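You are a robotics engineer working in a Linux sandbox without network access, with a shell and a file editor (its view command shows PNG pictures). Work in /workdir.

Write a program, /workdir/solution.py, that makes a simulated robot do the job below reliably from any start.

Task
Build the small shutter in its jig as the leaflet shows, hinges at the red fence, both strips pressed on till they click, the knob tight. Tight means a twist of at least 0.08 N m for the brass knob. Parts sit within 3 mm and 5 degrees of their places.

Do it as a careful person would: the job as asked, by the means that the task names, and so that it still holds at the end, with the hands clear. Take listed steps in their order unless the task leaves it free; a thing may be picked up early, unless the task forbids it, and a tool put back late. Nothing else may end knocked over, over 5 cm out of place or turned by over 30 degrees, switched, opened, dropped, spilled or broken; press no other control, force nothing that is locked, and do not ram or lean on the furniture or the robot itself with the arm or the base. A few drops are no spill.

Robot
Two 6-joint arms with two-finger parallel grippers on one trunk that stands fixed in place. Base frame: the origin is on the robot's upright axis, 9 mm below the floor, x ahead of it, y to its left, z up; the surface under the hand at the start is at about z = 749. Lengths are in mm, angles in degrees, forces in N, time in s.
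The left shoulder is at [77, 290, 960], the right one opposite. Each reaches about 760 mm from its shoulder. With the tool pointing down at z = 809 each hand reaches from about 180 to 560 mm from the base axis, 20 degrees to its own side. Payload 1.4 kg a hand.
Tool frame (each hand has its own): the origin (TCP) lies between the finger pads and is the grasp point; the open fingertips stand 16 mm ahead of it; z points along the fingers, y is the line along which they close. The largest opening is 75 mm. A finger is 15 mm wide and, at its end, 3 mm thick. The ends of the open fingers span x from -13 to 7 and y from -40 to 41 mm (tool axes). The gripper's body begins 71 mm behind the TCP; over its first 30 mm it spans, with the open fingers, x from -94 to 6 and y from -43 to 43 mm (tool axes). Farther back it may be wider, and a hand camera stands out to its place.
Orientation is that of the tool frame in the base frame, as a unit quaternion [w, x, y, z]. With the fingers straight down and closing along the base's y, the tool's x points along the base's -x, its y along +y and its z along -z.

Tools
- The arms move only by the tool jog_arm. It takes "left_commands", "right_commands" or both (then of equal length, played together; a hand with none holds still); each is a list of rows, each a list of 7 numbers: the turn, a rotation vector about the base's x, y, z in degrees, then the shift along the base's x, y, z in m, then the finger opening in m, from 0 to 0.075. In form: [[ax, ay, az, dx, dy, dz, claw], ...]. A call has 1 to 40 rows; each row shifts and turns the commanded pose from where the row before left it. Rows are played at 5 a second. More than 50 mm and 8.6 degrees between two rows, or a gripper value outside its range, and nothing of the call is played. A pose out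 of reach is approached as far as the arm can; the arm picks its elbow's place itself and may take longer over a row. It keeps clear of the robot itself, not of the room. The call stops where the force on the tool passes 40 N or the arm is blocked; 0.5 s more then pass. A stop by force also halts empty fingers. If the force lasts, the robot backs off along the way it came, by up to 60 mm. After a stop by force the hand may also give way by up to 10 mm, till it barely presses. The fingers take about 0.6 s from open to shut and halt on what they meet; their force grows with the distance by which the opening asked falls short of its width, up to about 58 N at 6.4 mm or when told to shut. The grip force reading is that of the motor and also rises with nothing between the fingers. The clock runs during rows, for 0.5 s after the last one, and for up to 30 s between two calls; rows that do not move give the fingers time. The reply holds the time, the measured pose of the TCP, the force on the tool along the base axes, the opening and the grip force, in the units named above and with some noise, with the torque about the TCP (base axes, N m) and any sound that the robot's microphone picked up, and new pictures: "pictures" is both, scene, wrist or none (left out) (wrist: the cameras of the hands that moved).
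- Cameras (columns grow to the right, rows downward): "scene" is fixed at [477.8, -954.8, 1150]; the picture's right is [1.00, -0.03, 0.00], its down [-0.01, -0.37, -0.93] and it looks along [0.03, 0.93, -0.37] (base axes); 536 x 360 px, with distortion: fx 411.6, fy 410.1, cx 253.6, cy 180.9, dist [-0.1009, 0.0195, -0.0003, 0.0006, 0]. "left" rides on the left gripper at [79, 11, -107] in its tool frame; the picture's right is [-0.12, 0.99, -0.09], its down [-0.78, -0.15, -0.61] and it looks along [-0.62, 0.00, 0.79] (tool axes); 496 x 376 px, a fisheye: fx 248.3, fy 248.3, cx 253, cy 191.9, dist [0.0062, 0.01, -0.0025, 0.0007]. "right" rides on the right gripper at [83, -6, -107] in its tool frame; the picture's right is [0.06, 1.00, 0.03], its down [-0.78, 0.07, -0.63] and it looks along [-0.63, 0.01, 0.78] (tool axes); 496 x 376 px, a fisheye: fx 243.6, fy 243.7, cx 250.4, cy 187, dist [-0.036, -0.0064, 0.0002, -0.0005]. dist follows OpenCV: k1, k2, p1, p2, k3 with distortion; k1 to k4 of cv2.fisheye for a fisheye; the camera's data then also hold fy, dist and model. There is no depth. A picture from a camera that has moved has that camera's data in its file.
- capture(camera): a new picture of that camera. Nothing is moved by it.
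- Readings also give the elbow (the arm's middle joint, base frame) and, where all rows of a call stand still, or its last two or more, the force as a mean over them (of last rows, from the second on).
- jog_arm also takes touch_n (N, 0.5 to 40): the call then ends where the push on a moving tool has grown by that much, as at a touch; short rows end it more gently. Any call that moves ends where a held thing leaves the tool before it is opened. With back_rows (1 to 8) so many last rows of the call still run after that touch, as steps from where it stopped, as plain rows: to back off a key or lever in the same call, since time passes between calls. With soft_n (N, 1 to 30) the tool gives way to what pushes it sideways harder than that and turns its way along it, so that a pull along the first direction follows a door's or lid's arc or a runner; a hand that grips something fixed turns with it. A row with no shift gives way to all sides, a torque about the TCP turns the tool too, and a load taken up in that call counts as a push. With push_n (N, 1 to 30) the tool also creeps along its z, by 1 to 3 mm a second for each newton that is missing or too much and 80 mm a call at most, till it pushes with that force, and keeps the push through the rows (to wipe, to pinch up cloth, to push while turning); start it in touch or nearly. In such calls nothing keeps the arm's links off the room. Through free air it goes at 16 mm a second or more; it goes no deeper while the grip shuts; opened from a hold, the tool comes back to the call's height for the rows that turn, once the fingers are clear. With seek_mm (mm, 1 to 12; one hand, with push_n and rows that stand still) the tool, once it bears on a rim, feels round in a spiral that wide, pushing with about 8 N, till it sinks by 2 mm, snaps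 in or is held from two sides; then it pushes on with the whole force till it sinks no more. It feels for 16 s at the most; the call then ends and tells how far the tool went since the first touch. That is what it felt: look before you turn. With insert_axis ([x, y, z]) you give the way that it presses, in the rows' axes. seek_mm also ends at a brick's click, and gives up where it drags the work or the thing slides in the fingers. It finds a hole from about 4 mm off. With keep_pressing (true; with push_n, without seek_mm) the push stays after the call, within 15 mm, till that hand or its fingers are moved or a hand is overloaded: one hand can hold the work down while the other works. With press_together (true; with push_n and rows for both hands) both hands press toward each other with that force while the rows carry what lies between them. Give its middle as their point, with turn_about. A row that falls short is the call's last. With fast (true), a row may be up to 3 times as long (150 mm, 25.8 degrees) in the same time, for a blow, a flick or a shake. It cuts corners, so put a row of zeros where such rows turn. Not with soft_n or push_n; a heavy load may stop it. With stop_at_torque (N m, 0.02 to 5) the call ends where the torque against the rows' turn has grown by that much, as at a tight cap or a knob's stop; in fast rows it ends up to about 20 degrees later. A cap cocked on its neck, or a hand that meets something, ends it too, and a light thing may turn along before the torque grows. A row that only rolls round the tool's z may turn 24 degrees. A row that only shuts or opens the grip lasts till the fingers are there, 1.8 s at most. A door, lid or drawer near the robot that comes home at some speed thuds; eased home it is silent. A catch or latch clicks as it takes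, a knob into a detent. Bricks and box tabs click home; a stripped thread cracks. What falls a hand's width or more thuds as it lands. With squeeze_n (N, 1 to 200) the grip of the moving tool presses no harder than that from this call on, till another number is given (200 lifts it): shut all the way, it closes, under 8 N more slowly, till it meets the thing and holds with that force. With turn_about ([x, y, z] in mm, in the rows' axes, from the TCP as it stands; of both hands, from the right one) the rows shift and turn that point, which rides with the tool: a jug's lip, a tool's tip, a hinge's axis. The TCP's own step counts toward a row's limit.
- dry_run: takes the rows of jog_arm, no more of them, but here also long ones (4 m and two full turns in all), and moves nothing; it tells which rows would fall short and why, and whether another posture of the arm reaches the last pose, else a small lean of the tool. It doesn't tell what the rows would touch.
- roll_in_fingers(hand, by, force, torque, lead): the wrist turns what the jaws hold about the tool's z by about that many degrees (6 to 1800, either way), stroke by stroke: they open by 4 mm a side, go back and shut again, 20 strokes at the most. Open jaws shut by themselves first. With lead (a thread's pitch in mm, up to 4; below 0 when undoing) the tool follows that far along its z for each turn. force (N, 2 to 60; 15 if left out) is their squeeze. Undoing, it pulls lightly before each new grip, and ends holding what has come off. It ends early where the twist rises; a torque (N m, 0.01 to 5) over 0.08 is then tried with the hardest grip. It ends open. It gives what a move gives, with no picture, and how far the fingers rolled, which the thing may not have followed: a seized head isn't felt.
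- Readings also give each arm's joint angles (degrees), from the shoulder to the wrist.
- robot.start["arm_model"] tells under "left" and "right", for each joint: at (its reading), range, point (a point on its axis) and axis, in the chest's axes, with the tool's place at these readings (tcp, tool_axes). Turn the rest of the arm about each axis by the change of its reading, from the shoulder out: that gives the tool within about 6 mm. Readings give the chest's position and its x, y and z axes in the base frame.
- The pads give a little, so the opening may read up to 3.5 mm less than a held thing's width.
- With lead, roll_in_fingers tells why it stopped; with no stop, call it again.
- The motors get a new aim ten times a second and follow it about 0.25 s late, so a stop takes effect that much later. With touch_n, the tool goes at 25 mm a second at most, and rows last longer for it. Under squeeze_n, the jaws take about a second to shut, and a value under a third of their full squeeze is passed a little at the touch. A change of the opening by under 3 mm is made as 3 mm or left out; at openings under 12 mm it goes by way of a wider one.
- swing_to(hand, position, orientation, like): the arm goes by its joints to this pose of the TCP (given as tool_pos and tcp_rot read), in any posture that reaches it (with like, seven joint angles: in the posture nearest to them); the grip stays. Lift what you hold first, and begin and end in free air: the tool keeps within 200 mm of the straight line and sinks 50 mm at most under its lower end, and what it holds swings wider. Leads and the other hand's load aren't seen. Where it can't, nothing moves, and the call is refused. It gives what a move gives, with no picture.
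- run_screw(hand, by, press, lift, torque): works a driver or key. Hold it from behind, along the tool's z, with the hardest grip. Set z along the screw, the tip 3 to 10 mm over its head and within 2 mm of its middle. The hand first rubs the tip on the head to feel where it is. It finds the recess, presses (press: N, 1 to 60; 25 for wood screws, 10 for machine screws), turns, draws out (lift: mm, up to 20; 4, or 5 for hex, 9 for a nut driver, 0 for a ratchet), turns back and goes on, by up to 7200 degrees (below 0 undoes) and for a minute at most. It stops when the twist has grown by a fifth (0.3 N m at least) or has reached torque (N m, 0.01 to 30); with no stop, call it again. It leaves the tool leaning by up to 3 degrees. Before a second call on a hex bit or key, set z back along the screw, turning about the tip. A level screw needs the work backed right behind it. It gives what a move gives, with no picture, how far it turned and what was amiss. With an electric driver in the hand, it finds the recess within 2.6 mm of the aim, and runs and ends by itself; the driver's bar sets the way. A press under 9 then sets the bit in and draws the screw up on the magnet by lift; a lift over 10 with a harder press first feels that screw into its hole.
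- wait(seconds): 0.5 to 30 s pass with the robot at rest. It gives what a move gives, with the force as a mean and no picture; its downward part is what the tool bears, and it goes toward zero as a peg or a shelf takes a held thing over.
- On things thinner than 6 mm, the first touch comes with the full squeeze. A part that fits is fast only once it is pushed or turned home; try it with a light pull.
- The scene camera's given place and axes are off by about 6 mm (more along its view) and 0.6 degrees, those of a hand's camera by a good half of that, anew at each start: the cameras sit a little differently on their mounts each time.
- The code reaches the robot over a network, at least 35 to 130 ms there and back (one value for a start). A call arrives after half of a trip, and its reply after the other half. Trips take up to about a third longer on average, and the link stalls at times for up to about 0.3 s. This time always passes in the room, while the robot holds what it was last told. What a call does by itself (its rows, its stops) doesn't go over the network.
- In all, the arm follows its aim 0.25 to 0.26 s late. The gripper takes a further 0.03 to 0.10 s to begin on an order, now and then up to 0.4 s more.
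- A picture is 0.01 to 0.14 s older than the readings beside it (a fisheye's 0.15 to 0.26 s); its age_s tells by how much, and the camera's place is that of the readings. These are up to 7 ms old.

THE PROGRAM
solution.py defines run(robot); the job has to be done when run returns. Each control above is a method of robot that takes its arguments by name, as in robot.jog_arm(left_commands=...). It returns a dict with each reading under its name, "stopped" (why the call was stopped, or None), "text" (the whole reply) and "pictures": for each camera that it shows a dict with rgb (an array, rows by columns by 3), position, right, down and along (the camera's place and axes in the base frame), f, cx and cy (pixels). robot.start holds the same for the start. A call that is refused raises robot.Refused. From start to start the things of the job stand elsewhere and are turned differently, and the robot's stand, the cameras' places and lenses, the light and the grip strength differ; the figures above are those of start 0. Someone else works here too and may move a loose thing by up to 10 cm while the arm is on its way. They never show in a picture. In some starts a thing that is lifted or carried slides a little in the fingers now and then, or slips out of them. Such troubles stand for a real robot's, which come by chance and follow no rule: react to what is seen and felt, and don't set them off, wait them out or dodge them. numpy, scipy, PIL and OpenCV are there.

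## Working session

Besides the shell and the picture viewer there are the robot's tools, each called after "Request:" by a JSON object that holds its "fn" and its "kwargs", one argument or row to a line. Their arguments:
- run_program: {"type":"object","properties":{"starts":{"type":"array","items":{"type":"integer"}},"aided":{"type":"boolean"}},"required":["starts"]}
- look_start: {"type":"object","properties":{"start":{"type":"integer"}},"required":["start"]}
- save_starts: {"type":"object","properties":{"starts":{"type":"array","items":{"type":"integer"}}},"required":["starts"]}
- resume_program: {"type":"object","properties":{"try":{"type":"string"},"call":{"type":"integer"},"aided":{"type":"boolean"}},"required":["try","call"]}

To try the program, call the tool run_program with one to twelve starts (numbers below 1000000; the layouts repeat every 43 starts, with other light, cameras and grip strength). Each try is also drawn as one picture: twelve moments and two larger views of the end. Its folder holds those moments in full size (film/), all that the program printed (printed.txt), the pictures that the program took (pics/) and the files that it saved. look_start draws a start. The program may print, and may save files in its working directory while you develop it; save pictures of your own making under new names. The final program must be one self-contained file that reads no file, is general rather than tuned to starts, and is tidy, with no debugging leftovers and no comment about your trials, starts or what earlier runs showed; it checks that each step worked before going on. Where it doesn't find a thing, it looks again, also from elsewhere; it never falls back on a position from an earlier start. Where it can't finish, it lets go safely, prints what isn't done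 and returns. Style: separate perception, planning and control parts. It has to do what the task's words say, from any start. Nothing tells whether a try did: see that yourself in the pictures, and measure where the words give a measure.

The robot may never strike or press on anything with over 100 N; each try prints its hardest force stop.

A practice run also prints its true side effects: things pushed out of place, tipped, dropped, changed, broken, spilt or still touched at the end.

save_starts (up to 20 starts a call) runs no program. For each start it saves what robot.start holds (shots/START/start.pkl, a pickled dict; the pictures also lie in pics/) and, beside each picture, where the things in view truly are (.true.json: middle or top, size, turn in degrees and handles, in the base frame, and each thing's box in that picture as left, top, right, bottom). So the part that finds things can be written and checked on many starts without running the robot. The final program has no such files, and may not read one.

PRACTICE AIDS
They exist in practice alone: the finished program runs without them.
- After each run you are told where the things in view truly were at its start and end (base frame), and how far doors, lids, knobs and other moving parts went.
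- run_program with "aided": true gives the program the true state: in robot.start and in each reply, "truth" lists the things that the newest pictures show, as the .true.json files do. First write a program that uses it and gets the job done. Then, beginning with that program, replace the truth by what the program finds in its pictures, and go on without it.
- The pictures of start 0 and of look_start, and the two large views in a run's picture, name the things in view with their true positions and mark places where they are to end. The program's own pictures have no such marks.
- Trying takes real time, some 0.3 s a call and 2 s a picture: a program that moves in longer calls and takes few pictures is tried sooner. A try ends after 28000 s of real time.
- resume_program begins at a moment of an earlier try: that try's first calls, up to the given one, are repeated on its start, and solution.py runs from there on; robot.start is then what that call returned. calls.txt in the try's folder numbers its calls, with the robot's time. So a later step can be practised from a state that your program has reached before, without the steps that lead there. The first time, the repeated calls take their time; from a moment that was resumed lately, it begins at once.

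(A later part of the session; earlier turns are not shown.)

```bash
cd /workdir && wc -l src/*.py && cat src/c_finder.py
```

```text
   372 src/a_geometry.py
   503 src/b_perception.py
   380 src/c_finder.py
   159 src/d_planning.py
   427 src/e_transfer.py
   169 src/f_control.py
   120 src/g_survey.py
   322 src/h_handling.py
   105 src/i_job.py
  2557 total


class Plan:
    """The coolness of a level square around a point, merged from several views, as seen from above."""
    CELL, STEEPNESS = 2.5, 8

    def __init__(self, scene, views, middle, reach, height):
        self.scene, self.middle, self.reach = scene, np.array(middle[:2]), reach
        x, y = np.meshgrid(*[np.arange(-reach, reach + 1, self.CELL) + m for m in self.middle])
        self.points = np.dstack([x, y, np.full_like(x, scene.table.pose[2, 3] + height)]).astype(np.float32)
        total, weights = 0, np.full(x.shape, 1e-9, np.float32)
        for view in views:
            camera = scene.enter(view).astype(np.float32)
            local = apply(inv(camera), self.points)
            pixels = scene.lenses[view.hand].project(local)
            steep = (camera[2, 3] - self.points[..., 2]) / norm(local)
            weight = resample(view.clear, pixels, cv2.INTER_NEAREST) * (steep > 0.3) * steep ** self.STEEPNESS
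            total += weight * self.sample(view, pixels)
            weights += weight
        self.seen, self.values = weights > 1e-6, total / weights

    def sample(self, view, pixels):
        """The fingers are grey, so they show the picture's colour cast."""
        tone = view.tones[..., 1]
        return resample(tone, pixels) - np.median(resample(tone, self.scene.grey[view.hand][None]))

    def along(self, pose, xs, y):
        cells = (apply(pose, np.c_[xs, 0 * xs + y, 0 * xs])[:, :2] - self.middle + self.reach) / self.CELL
        return resample(self.values, cells[None])[0]

    def layers(self, angles):
        values = np.where(self.seen, self.values, np.median(self.values[self.seen]) if self.seen.any() else 0)
        return [np.float32(values)] * len(angles)

    def spots(self, pattern, count, apart, sense=1, where=True):
        """Level poses at which a pattern, made of the means over boxes (x, y, length, width), scores best."""
        size, angles = len(self.values), np.arange(0, 180, 2.5)
        best, heading = np.full((size, size), -np.inf, np.float32), np.zeros((size, size))
        for angle, layer in zip(angles, self.layers(angles)):
            matrix = cv2.getRotationMatrix2D([self.reach / self.CELL] * 2, angle, 1)
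            turned = cv2.warpAffine(sense * layer, matrix, (size, size), borderMode=cv2.BORDER_REPLICATE)

            def mean(x, y, length, width):
                box = cv2.blur(turned, [2 * int(side / self.CELL / 2) + 1 for side in (length, width)])
                return np.roll(box, (-round(y / self.CELL), -round(x / self.CELL)), (0, 1))

            score = cv2.warpAffine(pattern(mean), matrix, (size, size), flags=cv2.WARP_INVERSE_MAP | cv2.INTER_LINEAR)
            heading[score > best] = angle
            best = np.maximum(best, score)
        return self.peaks(best * where, count, apart, heading)

    def peaks(self, scores, count, apart, heading=None):
        scores, found = scores * self.seen, []
        while len(found) < count and scores.max() > 0.04:
            cell = np.unravel_index(scores.argmax(), scores.shape)
            pose = shift(*self.points[cell][:2]) @ turn('z', 0 if heading is None else heading[cell])
            found.append((scores[cell], pose))
            scores[(np.abs(apply(inv(pose), self.points)[..., :2]) <= apart).all(-1)] = 0
        return found


class BluenessPlan(Plan):
    def sample(self, view, pixels):
        return resample(view.blueness, pixels) - np.median(resample(view.blueness, self.scene.grey[view.hand][None]))

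    def yellow_spots(self, count, where):
        blue = np.where(self.seen, self.values, 9).clip(None, np.median(np.r_[0, self.values[where & self.seen]]))
        disc = cv2.getStructuringElement(cv2.MORPH_ELLIPSE, (17, 17))
        return self.peaks(where * cv2.GaussianBlur(cv2.morphologyEx(blue, cv2.MORPH_BLACKHAT, disc), (0, 0), 2.5), count, 25)


class EdgePlan(Plan):
    """The edges that no known thing explains, each as a complex number at twice the angle of its normal."""
    STEEPNESS = 4

    def sample(self, view, pixels):
        known = self.scene.outline(view, [thing for thing in self.scene.known() if thing.kind not in FITTINGS[2:]])
        dashes = known.pixels[:, None] + known.normal[:, None, ::-1] * [[3, -3], [-3, 3]]
        unexplained = cv2.polylines(np.ones_like(view.clear), list(np.int32(dashes + 0.5)), False, 0, 3)
        tones = resample(view.tones, pixels)[..., :2]
        doubled = (cv2.Sobel(tones, -1, 1, 0) + 1j * cv2.Sobel(tones, -1, 0, 1)) ** 2 @ np.float32([1, 2])
        return doubled / (np.abs(doubled) + 0.3) * resample(unexplained, pixels, cv2.INTER_NEAREST)

    def layers(self, angles):
        return (np.float32(-(self.values * np.exp(-2j * np.radians(angle))).real) for angle in angles)

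    def rings(self, radius, count, where):
        """Places around which edges go round on all sides."""
        offsets = self.CELL * (np.arange(-8, 9) + 1j * np.arange(-8, 9)[:, None])
        sectors = []
        for side in 1j ** np.arange(0, 4, 2 / 3):
            weight = np.exp(-((np.abs(offsets) - radius) / 2.2) ** 2) * (np.abs(np.angle(offsets / side)) < 0.7)
            kernel = np.exp(2j * np.angle(offsets)) * weight / weight.sum()
            sectors.append(cv2.filter2D(self.values.real, -1, kernel.real) + cv2.filter2D(self.values.imag, -1, kernel.imag))
        return self.peaks(where * (np.mean(sectors, 0) + np.min(sectors, 0)), count, 12)


def bar_pattern(length, width):
    """A bar that is cooler than both its sides in each of its thirds, and cooler than what lies beyond its ends."""
    def score(mean):
        thirds = [mean(x, 0, length / 3, width - 4) for x in (-length / 3, 0, length / 3)]
        sides = [mean(0, y * (width / 2 + 9), length, 10) for y in (-1, 1)]
        ends = sum(mean(x * (length / 2 - 12), 0, 20, width - 4) - mean(x * (length / 2 + 12), 0, 20, width - 4)
                   for x in (-1, 1))
        return 0.7 * (np.minimum.reduce(thirds) - 0.7 * np.maximum(*sides) - 0.3 * np.minimum(*sides)) + 0.15 * ends
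    return score


def frame_pattern(length, width):
    """Edges along the four sides of a bar."""
    def score(mean):
        sides = [mean(x * length / 4, y * width / 2, length / 2, 5) for x in (-1, 1) for y in (-1, 1)]
        ends = [mean(x * length / 2, 0, 5, width - 4) for x in (-1, 1)]
        return (sum(sides) + 2 * np.minimum.reduce(sides) - sum(ends)) / 8
    return score


def comb_pattern(scale):
    """Eight slats side by side in their rack."""
    def score(mean):
        pitch, length = RACK_PITCH * scale, 140 * scale
        return (sum(mean(0, (k - 3.5) * pitch, length, 7) for k in range(8)) / 8
                - sum(mean(0, (k - 4) * pitch, length, 7) for k in range(9)) / 9)
    return score


ROUGHLY_LEVEL, TUMBLED = np.array([6, 4, 0.1, 0.1, 0.05, 1.5]), np.array([6, 4, 4, 9, 2.5, 2.5])
FIRST_SPREAD = {'jig': [8, 4, 0, 0.02, 0.02, 1.5], 'rack': [6, 5, 0, 0.02, 0.02, 1.5], 'slat': [3, 0.5, 0.3, 3, 0.1, 0.5],
                'knob': [3, 3, 0.1, 0.1, 0.1, 0], 'rest': np.zeros(6), 'leaflet': np.zeros(6)}


class Finder:
    """Finds things whose place isn't known: guesses from plans of the bench, each tested on the pictures."""

    def __init__(self, scene):
        self.scene = scene

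    def best_views(self, views, thing, count):
        """The views that together show most of a thing."""
        points, worth = apply(thing.body()[1], thing.shape.samples[::4, :3]), []
        for view in views:
            camera = self.scene.enter(view)
            local = apply(inv(camera), points)
            clear = resample(view.clear, self.scene.lenses[view.hand].project(local[:, None]), cv2.INTER_NEAREST)[:, 0]
            worth.append(clear * (camera[2, 3] - points[:, 2]) ** 2 / norm(local) ** 3)
        worth, chosen = np.array(worth), []
        for _ in range(min(count, len(views))):
            chosen.append(worth.sum(1).argmax())
            worth *= np.where(worth[chosen[-1]] > 0, 0.5, 1)
            worth[chosen] = -1
        return [views[k] for k in chosen]

    def fit(self, views, thing, parent, local, spread):
        """Believes a guess, corrects it by the views, and tells how well it matches them."""
        self.scene.put(thing, parent, local, spread)
        return sum((self.scene.track(view, [thing])[thing] for view in views), Match())

    def overlaps(self, thing):
        """Whether a part is believed to be sunk in the bench or in another part."""
        core = apply(thing.pose, np.outer(np.linspace(-0.7, 0.7, 9), thing.half * [1, 0, 0]))
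        others = [other.body() for other in self.scene.known() if other is not thing and other.kind not in FITTINGS]
        inside = sum(shape.distance(apply(inv(pose), core)) < 1 for shape, pose in others)
        return thing.kind != 'jig' and np.count_nonzero(inside + (core[:, 2] < self.scene.table.pose[2, 3])) > 3

    def settle_on(self, views, guesses, least=0.6, count=3):
        """Tries guesses (thing, parent, local pose, spread) on the views and keeps the best if it is good enough.

        Many guesses are first thinned out on fewer views.
        """
        scene, before, results, chosen = self.scene, self.scene.save(), [], {}
        for used, kept in ((1, 40), (2, 6), (count, 0)):
            if len(guesses) > kept:
                results = []
                for guess in guesses:
                    thing, place = guess[0], tuple(np.round(guess[2][:2, 3] / 60))
                    scene.put(*guess)
                    chosen[place] = chosen.get(place) or self.best_views(views, thing, count)
                    match = self.fit(chosen[place][:used], *guess)
                    if not self.overlaps(thing):
                        results.append((match, (thing, guess[1], thing.local, guess[3]), kept or scene.save()))
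                    scene.restore(before)
                results.sort(key=lambda result: -result[0].score * result[0].share)
                trace('guess', len(guesses), *['%s %s %d/%d' % (r[1][0].kind, r[1][2][:3, 3].round(), r[0].seen, r[0].total) for r in results[:4]])
                guesses = [result[1] for result in results[:kept]]
        if results and results[0][0].share >= least and results[0][0].seen >= 12:
            scene.restore(results[0][2])
            return results[0][1][0]
        return None

    def lying(self, thing, spot, height=0.0):
        return spot @ shift(z=thing.half[2] + height * self.scene.scale)

    def jig(self, views):
        """The jig is found by its red fence."""
        scene, fences = self.scene, []
        for view in views:
            plan = Plan(scene, [view], (500, 0), 450, JIG_RIM)
            fences += [(score, spot, view) for score, spot in plan.spots(bar_pattern(334, 12), 1, 0, sense=-1)]
        for _, spot, view in sorted(fences, key=lambda fence: -fence[0])[:3]:
            guesses = [(scene.jig, scene.table, spot @ turn('z', angle) @ shift(y=-104), FIRST_SPREAD['jig'])
                       for angle in (0, 180)]
            if self.settle_on([view], guesses, least=0.55):
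                return

    def refit(self, views, first_doubt, orders):
        """Fits the arms' errors and all known things anew. A false match misleads later ones, so orders are compared."""
        scene, results = self.scene, []
        scene.doubt = first_doubt.copy()
        for thing in scene.known():
            scene.put(thing, thing.parent, thing.local, FIRST_SPREAD.get(thing.kind, ROUGHLY_LEVEL))
        things, start = [thing for thing in scene.known() if thing.kind not in FITTINGS[1:]], scene.save()
        for _ in range(orders):
            scene.restore(start)
            score = 0
            for view in scene.random.permutation(views):
                before, match = scene.save(), sum(scene.track(view, things).values(), Match())
                score += match.score
                if match.share < 0.6:
                    scene.restore(before)
            results.append((score, scene.save()))
        trace('refit', [round(result[0]) for result in results])
        scene.restore(max(results, key=lambda result: result[0])[1])

    def unexplained(self, points, parts=True):
        """Which points are on the bench, in front of the leaflet and, if so asked, not on a known part."""
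        on_jig = apply(inv(self.scene.jig.pose), points)
        free = (np.abs(on_jig[..., 0]) < 680) & (on_jig[..., 1] > -260) & (on_jig[..., 1] < 560)
        for thing in self.scene.known():
            local = apply(inv(thing.pose), points)
            if thing.kind == 'leaflet':
                free &= (local[..., 1] < 0) | (np.abs(local[..., 0]) > thing.half[0] + 0.1 * local[..., 1])
            elif parts and thing.kind not in FITTINGS:
                local = apply(inv(thing.pose), points * [1, 1, 0] + [0, 0, thing.pose[2, 3]])
                free &= (np.abs(local) > thing.half + 5).any(-1)
        return free

    def leaflet(self, views):
        """The leaflet's foot is a long step from wood to paper behind the red fence."""
        scene, leaflet = self.scene, self.scene.all('leaflet')[0]
        plan = Plan(scene, views, apply(scene.jig.pose, [0, 280, 0]), 550, 0)
        on_jig = apply(inv(scene.jig.pose), plan.points)
        behind = (np.abs(on_jig[..., 0]) < 220) & (on_jig[..., 1] > 125) & (on_jig[..., 1] < 420)

        plan.values = plan.values.clip(np.percentile(plan.values[behind], 15), None)

        def foot(mean):
            steps = np.sort([mean(x, 6, 90, 8) - mean(x, -8, 90, 10) for x in (-135, -45, 45, 135)], 0)
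            return np.maximum(steps[:3].mean(0), -steps[1:].mean(0))

        for score, spot in plan.spots(foot, 4, (100, 15), where=behind):
            facing = spot[:3, 1] @ scene.jig.pose[:3, 1]
            spot = spot @ turn('z', 180 * (facing < 0))
            xs = np.arange(-350, 351, 5.0)
            step = plan.along(spot, xs, 6) - plan.along(spot, xs, -7)
            usual = np.median(step[40:100])
            if abs(facing) > 0.8 and usual > 0.05:
                gain = np.cumsum(step.clip(0, 0.7 * usual) - 0.3 * usual)
                width = xs - xs[:, None]
                merit = np.where((width > 370) & (width < 500), gain - gain[:, None], -np.inf)
                ends = xs[list(np.unravel_index(merit.argmax(), merit.shape))]
                leaflet.shape = leaflet_shape((np.ptp(ends) / 2 + 5) / scene.scale)
                scene.put(leaflet, scene.jig, inv(scene.jig.local) @ spot @ shift(ends.mean(), -2), np.zeros(6))
                return

    def knob(self, views, middle, reach):
        """The knob is a small ring of edges or a yellow spot. It stands, unless it is clearly seen to lie."""
        scene, knob = self.scene, self.scene.all('knob')[0]
        plan = BluenessPlan(scene, views, middle, reach, 14)
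        free = self.unexplained(plan.points)
        spots = plan.yellow_spots(2, free)
        for height, count in ((22, 4), (32, 2), (13, 2)):
            spots += EdgePlan(scene, views, middle, reach, height).rings(knob.half[0], count, free)
        standing = [self.resting(knob, spot) for _, spot in spots]
        if not self.settle_on(views, standing, least=0.8, count=5):
            fallen = [(knob, parent, local @ turn('z', heading) @ turn('x', 85), [3, 1.5, 3, 6, 10, 0])
                      for _, parent, local, _ in standing for heading in range(0, 360, 45)]
            upended = [(knob, parent, local @ turn('x', 180), spread) for _, parent, local, spread in standing]
            self.settle_on(views, standing + fallen + upended, least=0.7, count=5)

    def resting(self, thing, spot, roll=0):
        """A guess of how a part, rolled about its length, comes to rest when it is let down at a level spot."""
        scene, half = self.scene, np.abs(turn('x', roll)[:3, :3]) @ thing.half
        x, y = np.meshgrid(np.linspace(-1, 1, 61) * (half[0] - 6), np.linspace(-0.6, 0.6, 5) * half[1])
        above = scene.table.pose @ spot @ shift(z=3000)
        depth = scene.cast(above[:3, 3], np.c_[x.ravel(), y.ravel(), np.full(x.size, -3000)] @ above[:3, :3].T)[0]
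        ground, slopes = 3000 * (1 - depth).reshape(x.shape).max(0), np.linspace(-0.4, 0.4, 161)
        heights = (ground - slopes[:, None] * x[0]).max(1)
        k = (heights + 3 * np.abs(slopes)).argmin()
        local = spot @ shift(z=heights[k]) @ turn('y', -np.degrees(np.arctan(slopes[k]))) @ shift(z=half[2]) @ turn('x', roll)
        if thing.kind == 'knob':
            return thing, scene.table, local, FIRST_SPREAD['knob']
        if heights[k] < 0.5 and roll % 90 == 0:
            return thing, scene.table, local, np.abs(adjoint(turn('x', roll))) @ ROUGHLY_LEVEL
        return thing, scene.table, local, TUMBLED

    def stray(self, views, thing, middle, reach, likely=()):
        """Finds a long part at one of the likely poses, or else on any face, also on top of other things."""
        scene, length, spots = self.scene, 2 * thing.half[0], []
        guesses = [(thing, scene.table, inv(scene.table.pose) @ pose, [3, 1, 1, 2, 0.3, 0.5]) for pose in likely]
        if self.settle_on(views, guesses, least=0.8, count=5):
            return
        for height, (kind, pattern) in itertools.product((14, 34), ((Plan, bar_pattern), (EdgePlan, frame_pattern))):
            plan = kind(scene, views, middle, reach, height)
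            free = self.unexplained(plan.points, parts=kind is Plan)
            for width in np.unique(np.round(thing.half[1:] / 2.5) * 5):
                for _, spot in plan.spots(pattern(length, width), 2, (length / 3, 12), where=free):
                    offsets = [np.abs(inv(other) @ spot)[[0, 1, 1], [3, 3, 0]] for other in spots]
                    spots += [spot] * all((offset > (9, 5, 0.06)).any() for offset in offsets)
        turns = (0, 180)[:1 + ('stile' in thing.kind)]
        for spot, heading, half_roll, roll in itertools.product(spots, turns, turns, range(0, 180, 30)):
            guesses.append(self.resting(thing, spot @ turn('z', heading), half_roll + roll))
        self.settle_on(views, guesses, least=0.68, count=5)

    def recognise(self, views, thing):
        """Tells a long part's kind and heading by its top: a stud or hole in the middle, and slots along one side."""
        x, y = np.meshgrid(np.arange(-56, 57), [-11, 11, -3, -1.5, 0, 1.5, 3])
        points, marks = apply(thing.pose, np.dstack([x, y, 0 * y + thing.half[2]])), []
        slots = np.hanning(x.shape[1]) * np.exp(2j * np.pi * x[0] / np.diff(SLOT_MOUTHS)[0]) / 28
        for view in self.best_views(views, thing, 8):
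            pixels = self.scene.lenses[view.hand].project(apply(inv(self.scene.enter(view)), points))
            if resample(view.clear, pixels, cv2.INTER_NEAREST).all():
                tones = resample(view.tones, pixels)[..., :2]
                odd = norm((tones[2:] - np.median(tones[2:, np.abs(x[0]) < 25], (0, 1))) * [1, 2])
                marks.append([np.mean(odd[:, np.abs(x[0]) <= 5] ** 2) ** 0.5, *np.abs(tones[:2, :, 0] @ slots)])
        if not marks:
            return thing.kind, 0
        middle, *sides = np.median(marks[:4], 0)
        trace('marks', thing.kind, middle, *sides)
        if max(sides) < 0.08:
            return 'three-hole strip' if middle > 0.045 else 'two-hole strip', 0
        return 'studded stile' if middle > 0.045 else 'hinged stile', 180 * ((middle > 0.045) != (sides[1] > sides[0]))

    def parts(self, views, things, kind_of_plan, pattern):
        """Finds stiles, strips and rails that lie as they were laid out."""
        scene = self.scene
        plan = kind_of_plan(scene, views, apply(scene.jig.pose, [0, 80, 0]), 750, 20)

        def settle(spot, kinds, angles=(0, 180)):
            missing = {thing.kind: thing for thing in things if thing.kind.endswith(kinds) and not thing.found}
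            guesses = [(thing, scene.table, self.lying(thing, spot @ turn('z', angle), REST_TOP * ('strip' in kind)),
                        ROUGHLY_LEVEL) for kind, thing in missing.items() for angle in angles[:1 + ('stile' in kind)]]
            return guesses and self.settle_on(views, guesses)

        for kinds, length in ((('stile', 'strip'), 310), (('rail',), 194)):
            free = self.unexplained(plan.points)
            for _, spot in plan.spots(pattern(length * scene.scale, 32), 7, (length / 2, 24), where=free):
                before, thing = scene.save(), settle(spot, kinds)
                if thing and 'rail' not in kinds:
                    (kind, angle), spot = self.recognise(views, thing), shift(z=-thing.local[2, 3]) @ thing.local
                    if angle or kind != thing.kind:
                        scene.restore(before)
                        settle(spot, kind, [angle])

    def rack(self, views):
        """The slats look alike, so each likely place of their row is also tried one slat to either side."""
        scene, rack, slats = self.scene, self.scene.all('rack')[0], self.scene.all('slat')
        plan = Plan(scene, views, apply(scene.jig.pose, [0, 80, 0]), 750, 22)
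        spots = plan.spots(comb_pattern(scene.scale), 2, (60, 45), where=self.unexplained(plan.points))
        before, pitch = scene.save(), RACK_PITCH * scene.scale
        results = [(0, before)]
        for (_, spot), aside in itertools.product(spots, (0, -pitch, pitch)):
            scene.restore(before)
            scene.put(rack, scene.table, spot @ shift(y=aside), FIRST_SPREAD['rack'])
            for k, slat in enumerate(slats):
                scene.put(slat, rack, self.lying(slat, shift(y=(k - 3.5) * pitch), RACK_FLOOR), [0, 0.5, 0.3, 3, 0.1, 0.5])
            chosen = self.best_views(views, rack, 4)
            for view in chosen:
                scene.track(view, slats, short=False)
            matches = [self.fit(chosen, slat, rack, slat.local, [7, 0.5, 0.3, 3, 0.1, 0.3]) for slat in slats]
            trace('rack', rack.pose[:2, 3], aside, np.array([match.share for match in matches]))
            results.append((sum(match.share - 0.45 for match in matches), scene.save()))
        scene.restore(max(results, key=lambda result: result[0])[1])

    def rest(self):
        """The rest lies under the two strips."""
        scene, strips = self.scene, self.scene.all('strip')
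        if all(strip.found for strip in strips):
            local = strips[0].local.copy()
            local[:3, 3] = (strips[0].local[:3, 3] + strips[1].local[:3, 3]) * [0.5, 0.5, 0]
            scene.put(scene.all('rest')[0], scene.table, local, np.zeros(6))
```

```bash
cd /workdir && cat src/g_survey.py
```

```text
# ======================================================================================================================
# The job: getting to know the bench, then part after part
# ======================================================================================================================


class Survey:
    """Moves the cameras about till the things that aren't known are found."""

    def __init__(self, scene, arms, start):
        self.scene, self.arms, self.finder = scene, arms, Finder(scene)
        joints = {hand: tool.joints for hand, tool in scene.tools.items()}
        self.views = [View(hand, start['pictures'][hand], joints, dict.fromkeys(HANDS, OPEN)) for hand in HANDS]
        for view in self.views:
            scene.calibrate_mount(view)
        self.lookouts = {hand: Lookout(scene, hand) for hand in HANDS}

    def look_from(self, hand, route):
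        if route:
            self.arms[hand].travel(route, OPEN)
            self.views.append(self.arms[hand].look())
        return bool(route)

    def resume(self):
        """Returns the belief about the arms from older views to the present."""
        self.scene.enter(self.views[-1])

    def park(self, hand):
        """Takes an arm out of the other's way."""
        space, arm = Space(self.scene, hand), self.arms[hand]
        for inward in (-40, -25, -10, 0):
            joints = posture(hand, inward, 270, 970)
            if space.room(joints, enough=40) >= 40 or not inward:
                if np.abs(joints - arm.tool.joints).max() > 3:
                    arm.travel(space.route(joints))
                return

    def first_look(self):
        """Finds the jig from high postures close to the trunk. Till the leaflet is seen, a large one is assumed."""
        scene, leaflet = self.scene, self.scene.all('leaflet')[0]
        for inward, reach, height in ((0, 300, 985), (28, 320, 985), (15, 240, 985), (30, 260, 960), (12, 350, 965)):
            for hand in sorted(HANDS, key=lambda hand: abs(scene.tools[hand].pose[1, 3])):
                if self.look_from(hand, Space(scene, hand).route(posture(hand, inward, reach, height))):
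                    scene.calibrate_mount(self.views[-1])
            if inward:
                first_doubt = scene.doubt.copy()
                self.finder.jig(self.views)
                if scene.jig.found:
                    self.finder.refit(self.views, first_doubt, 6)
                    scene.put(leaflet, scene.jig, shift(y=190), np.zeros(6))
                    self.finder.leaflet(self.views)
                self.resume()
                if scene.jig.found:
                    return first_doubt
        raise Trouble("the jig wasn't found")

    def cover(self, points, wanted, most):
        """Takes new views, with whichever hand is nearer, till each of the points was seen well enough."""
        seen, places = np.zeros(len(points)), []
        for _ in range(most):
            lacking = (wanted - seen).clip(0)
            if lacking.mean() < 0.1 * wanted:
                break
            side = np.average(np.tanh(points[:, 1] / 100), weights=lacking)
            for hand in HANDS[::1 if side > 0 else -1]:
                lookout = self.lookouts[hand]
                if self.look_from(hand, lookout.route(points, lacking, places)):
                    camera = self.scene.cameras[hand].pose
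                    seen += lookout.worth(camera[None], points)[0]
                    places.append(camera[:3, 3])
                    break

    def bench(self):
        """Points on the part of the bench where the kit is laid out."""
        x, y = np.meshgrid(np.arange(-560, 561, 56.0), np.arange(-130, 300, 52.0))
        return apply(self.scene.jig.pose, np.c_[x.ravel(), y.ravel(), 0 * x.ravel() + 20])

    def find_kit(self):
        scene, finder = self.scene, self.finder
        first_doubt = self.first_look()
        for most in (10, 6, 6):
            self.cover(self.bench(), 1.3, most)
            finder.refit(self.views, first_doubt, 4)
            finder.leaflet(self.views)
            for method in ((Plan, bar_pattern), (Plan, bar_pattern), (EdgePlan, frame_pattern)):
                parts = [thing for thing in scene.all('stile', 'strip', 'rail') if not thing.found]
                if parts:
                    finder.parts(self.views, parts, *method)
                if any(thing.found for thing in parts):
                    finder.refit(self.views, first_doubt, 2)
            if not scene.all('rack')[0].found:
                finder.rack(self.views)
            if not scene.all('knob')[0].found:
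                finder.knob(self.views, apply(scene.jig.pose, [0, 100, 0]), 500)
            finder.rest()
            self.resume()
            missing = {thing.kind for thing in scene.things if not thing.found}
            trace('!survey', len(self.views), missing)
            if not missing:
                break
        scene.mark_bench()

    def search(self, thing):
        """Looks for a thing around the place where it was last believed to be."""
        scene = self.scene
        x, y = np.meshgrid(*[np.linspace(-1, 1, 7) * (100 + thing.half[0] / 2)] * 2)
        points = np.c_[x.ravel() + thing.pose[0, 3], y.ravel() + thing.pose[1, 3], 0 * x.ravel() + scene.table.pose[2, 3] + 20]
        self.views = []
        self.cover(points, 2, 4)
        if not self.views:
            raise Trouble('no place to look from')
        if thing.kind == 'knob':
            self.finder.knob(self.views)
        else:
            self.finder.parts(self.views, [thing])
        self.resume()
        trace('!search', thing.kind, thing.found, thing.pose[:3, 3])
        if not thing.found:
            raise RuntimeError('lost')
```

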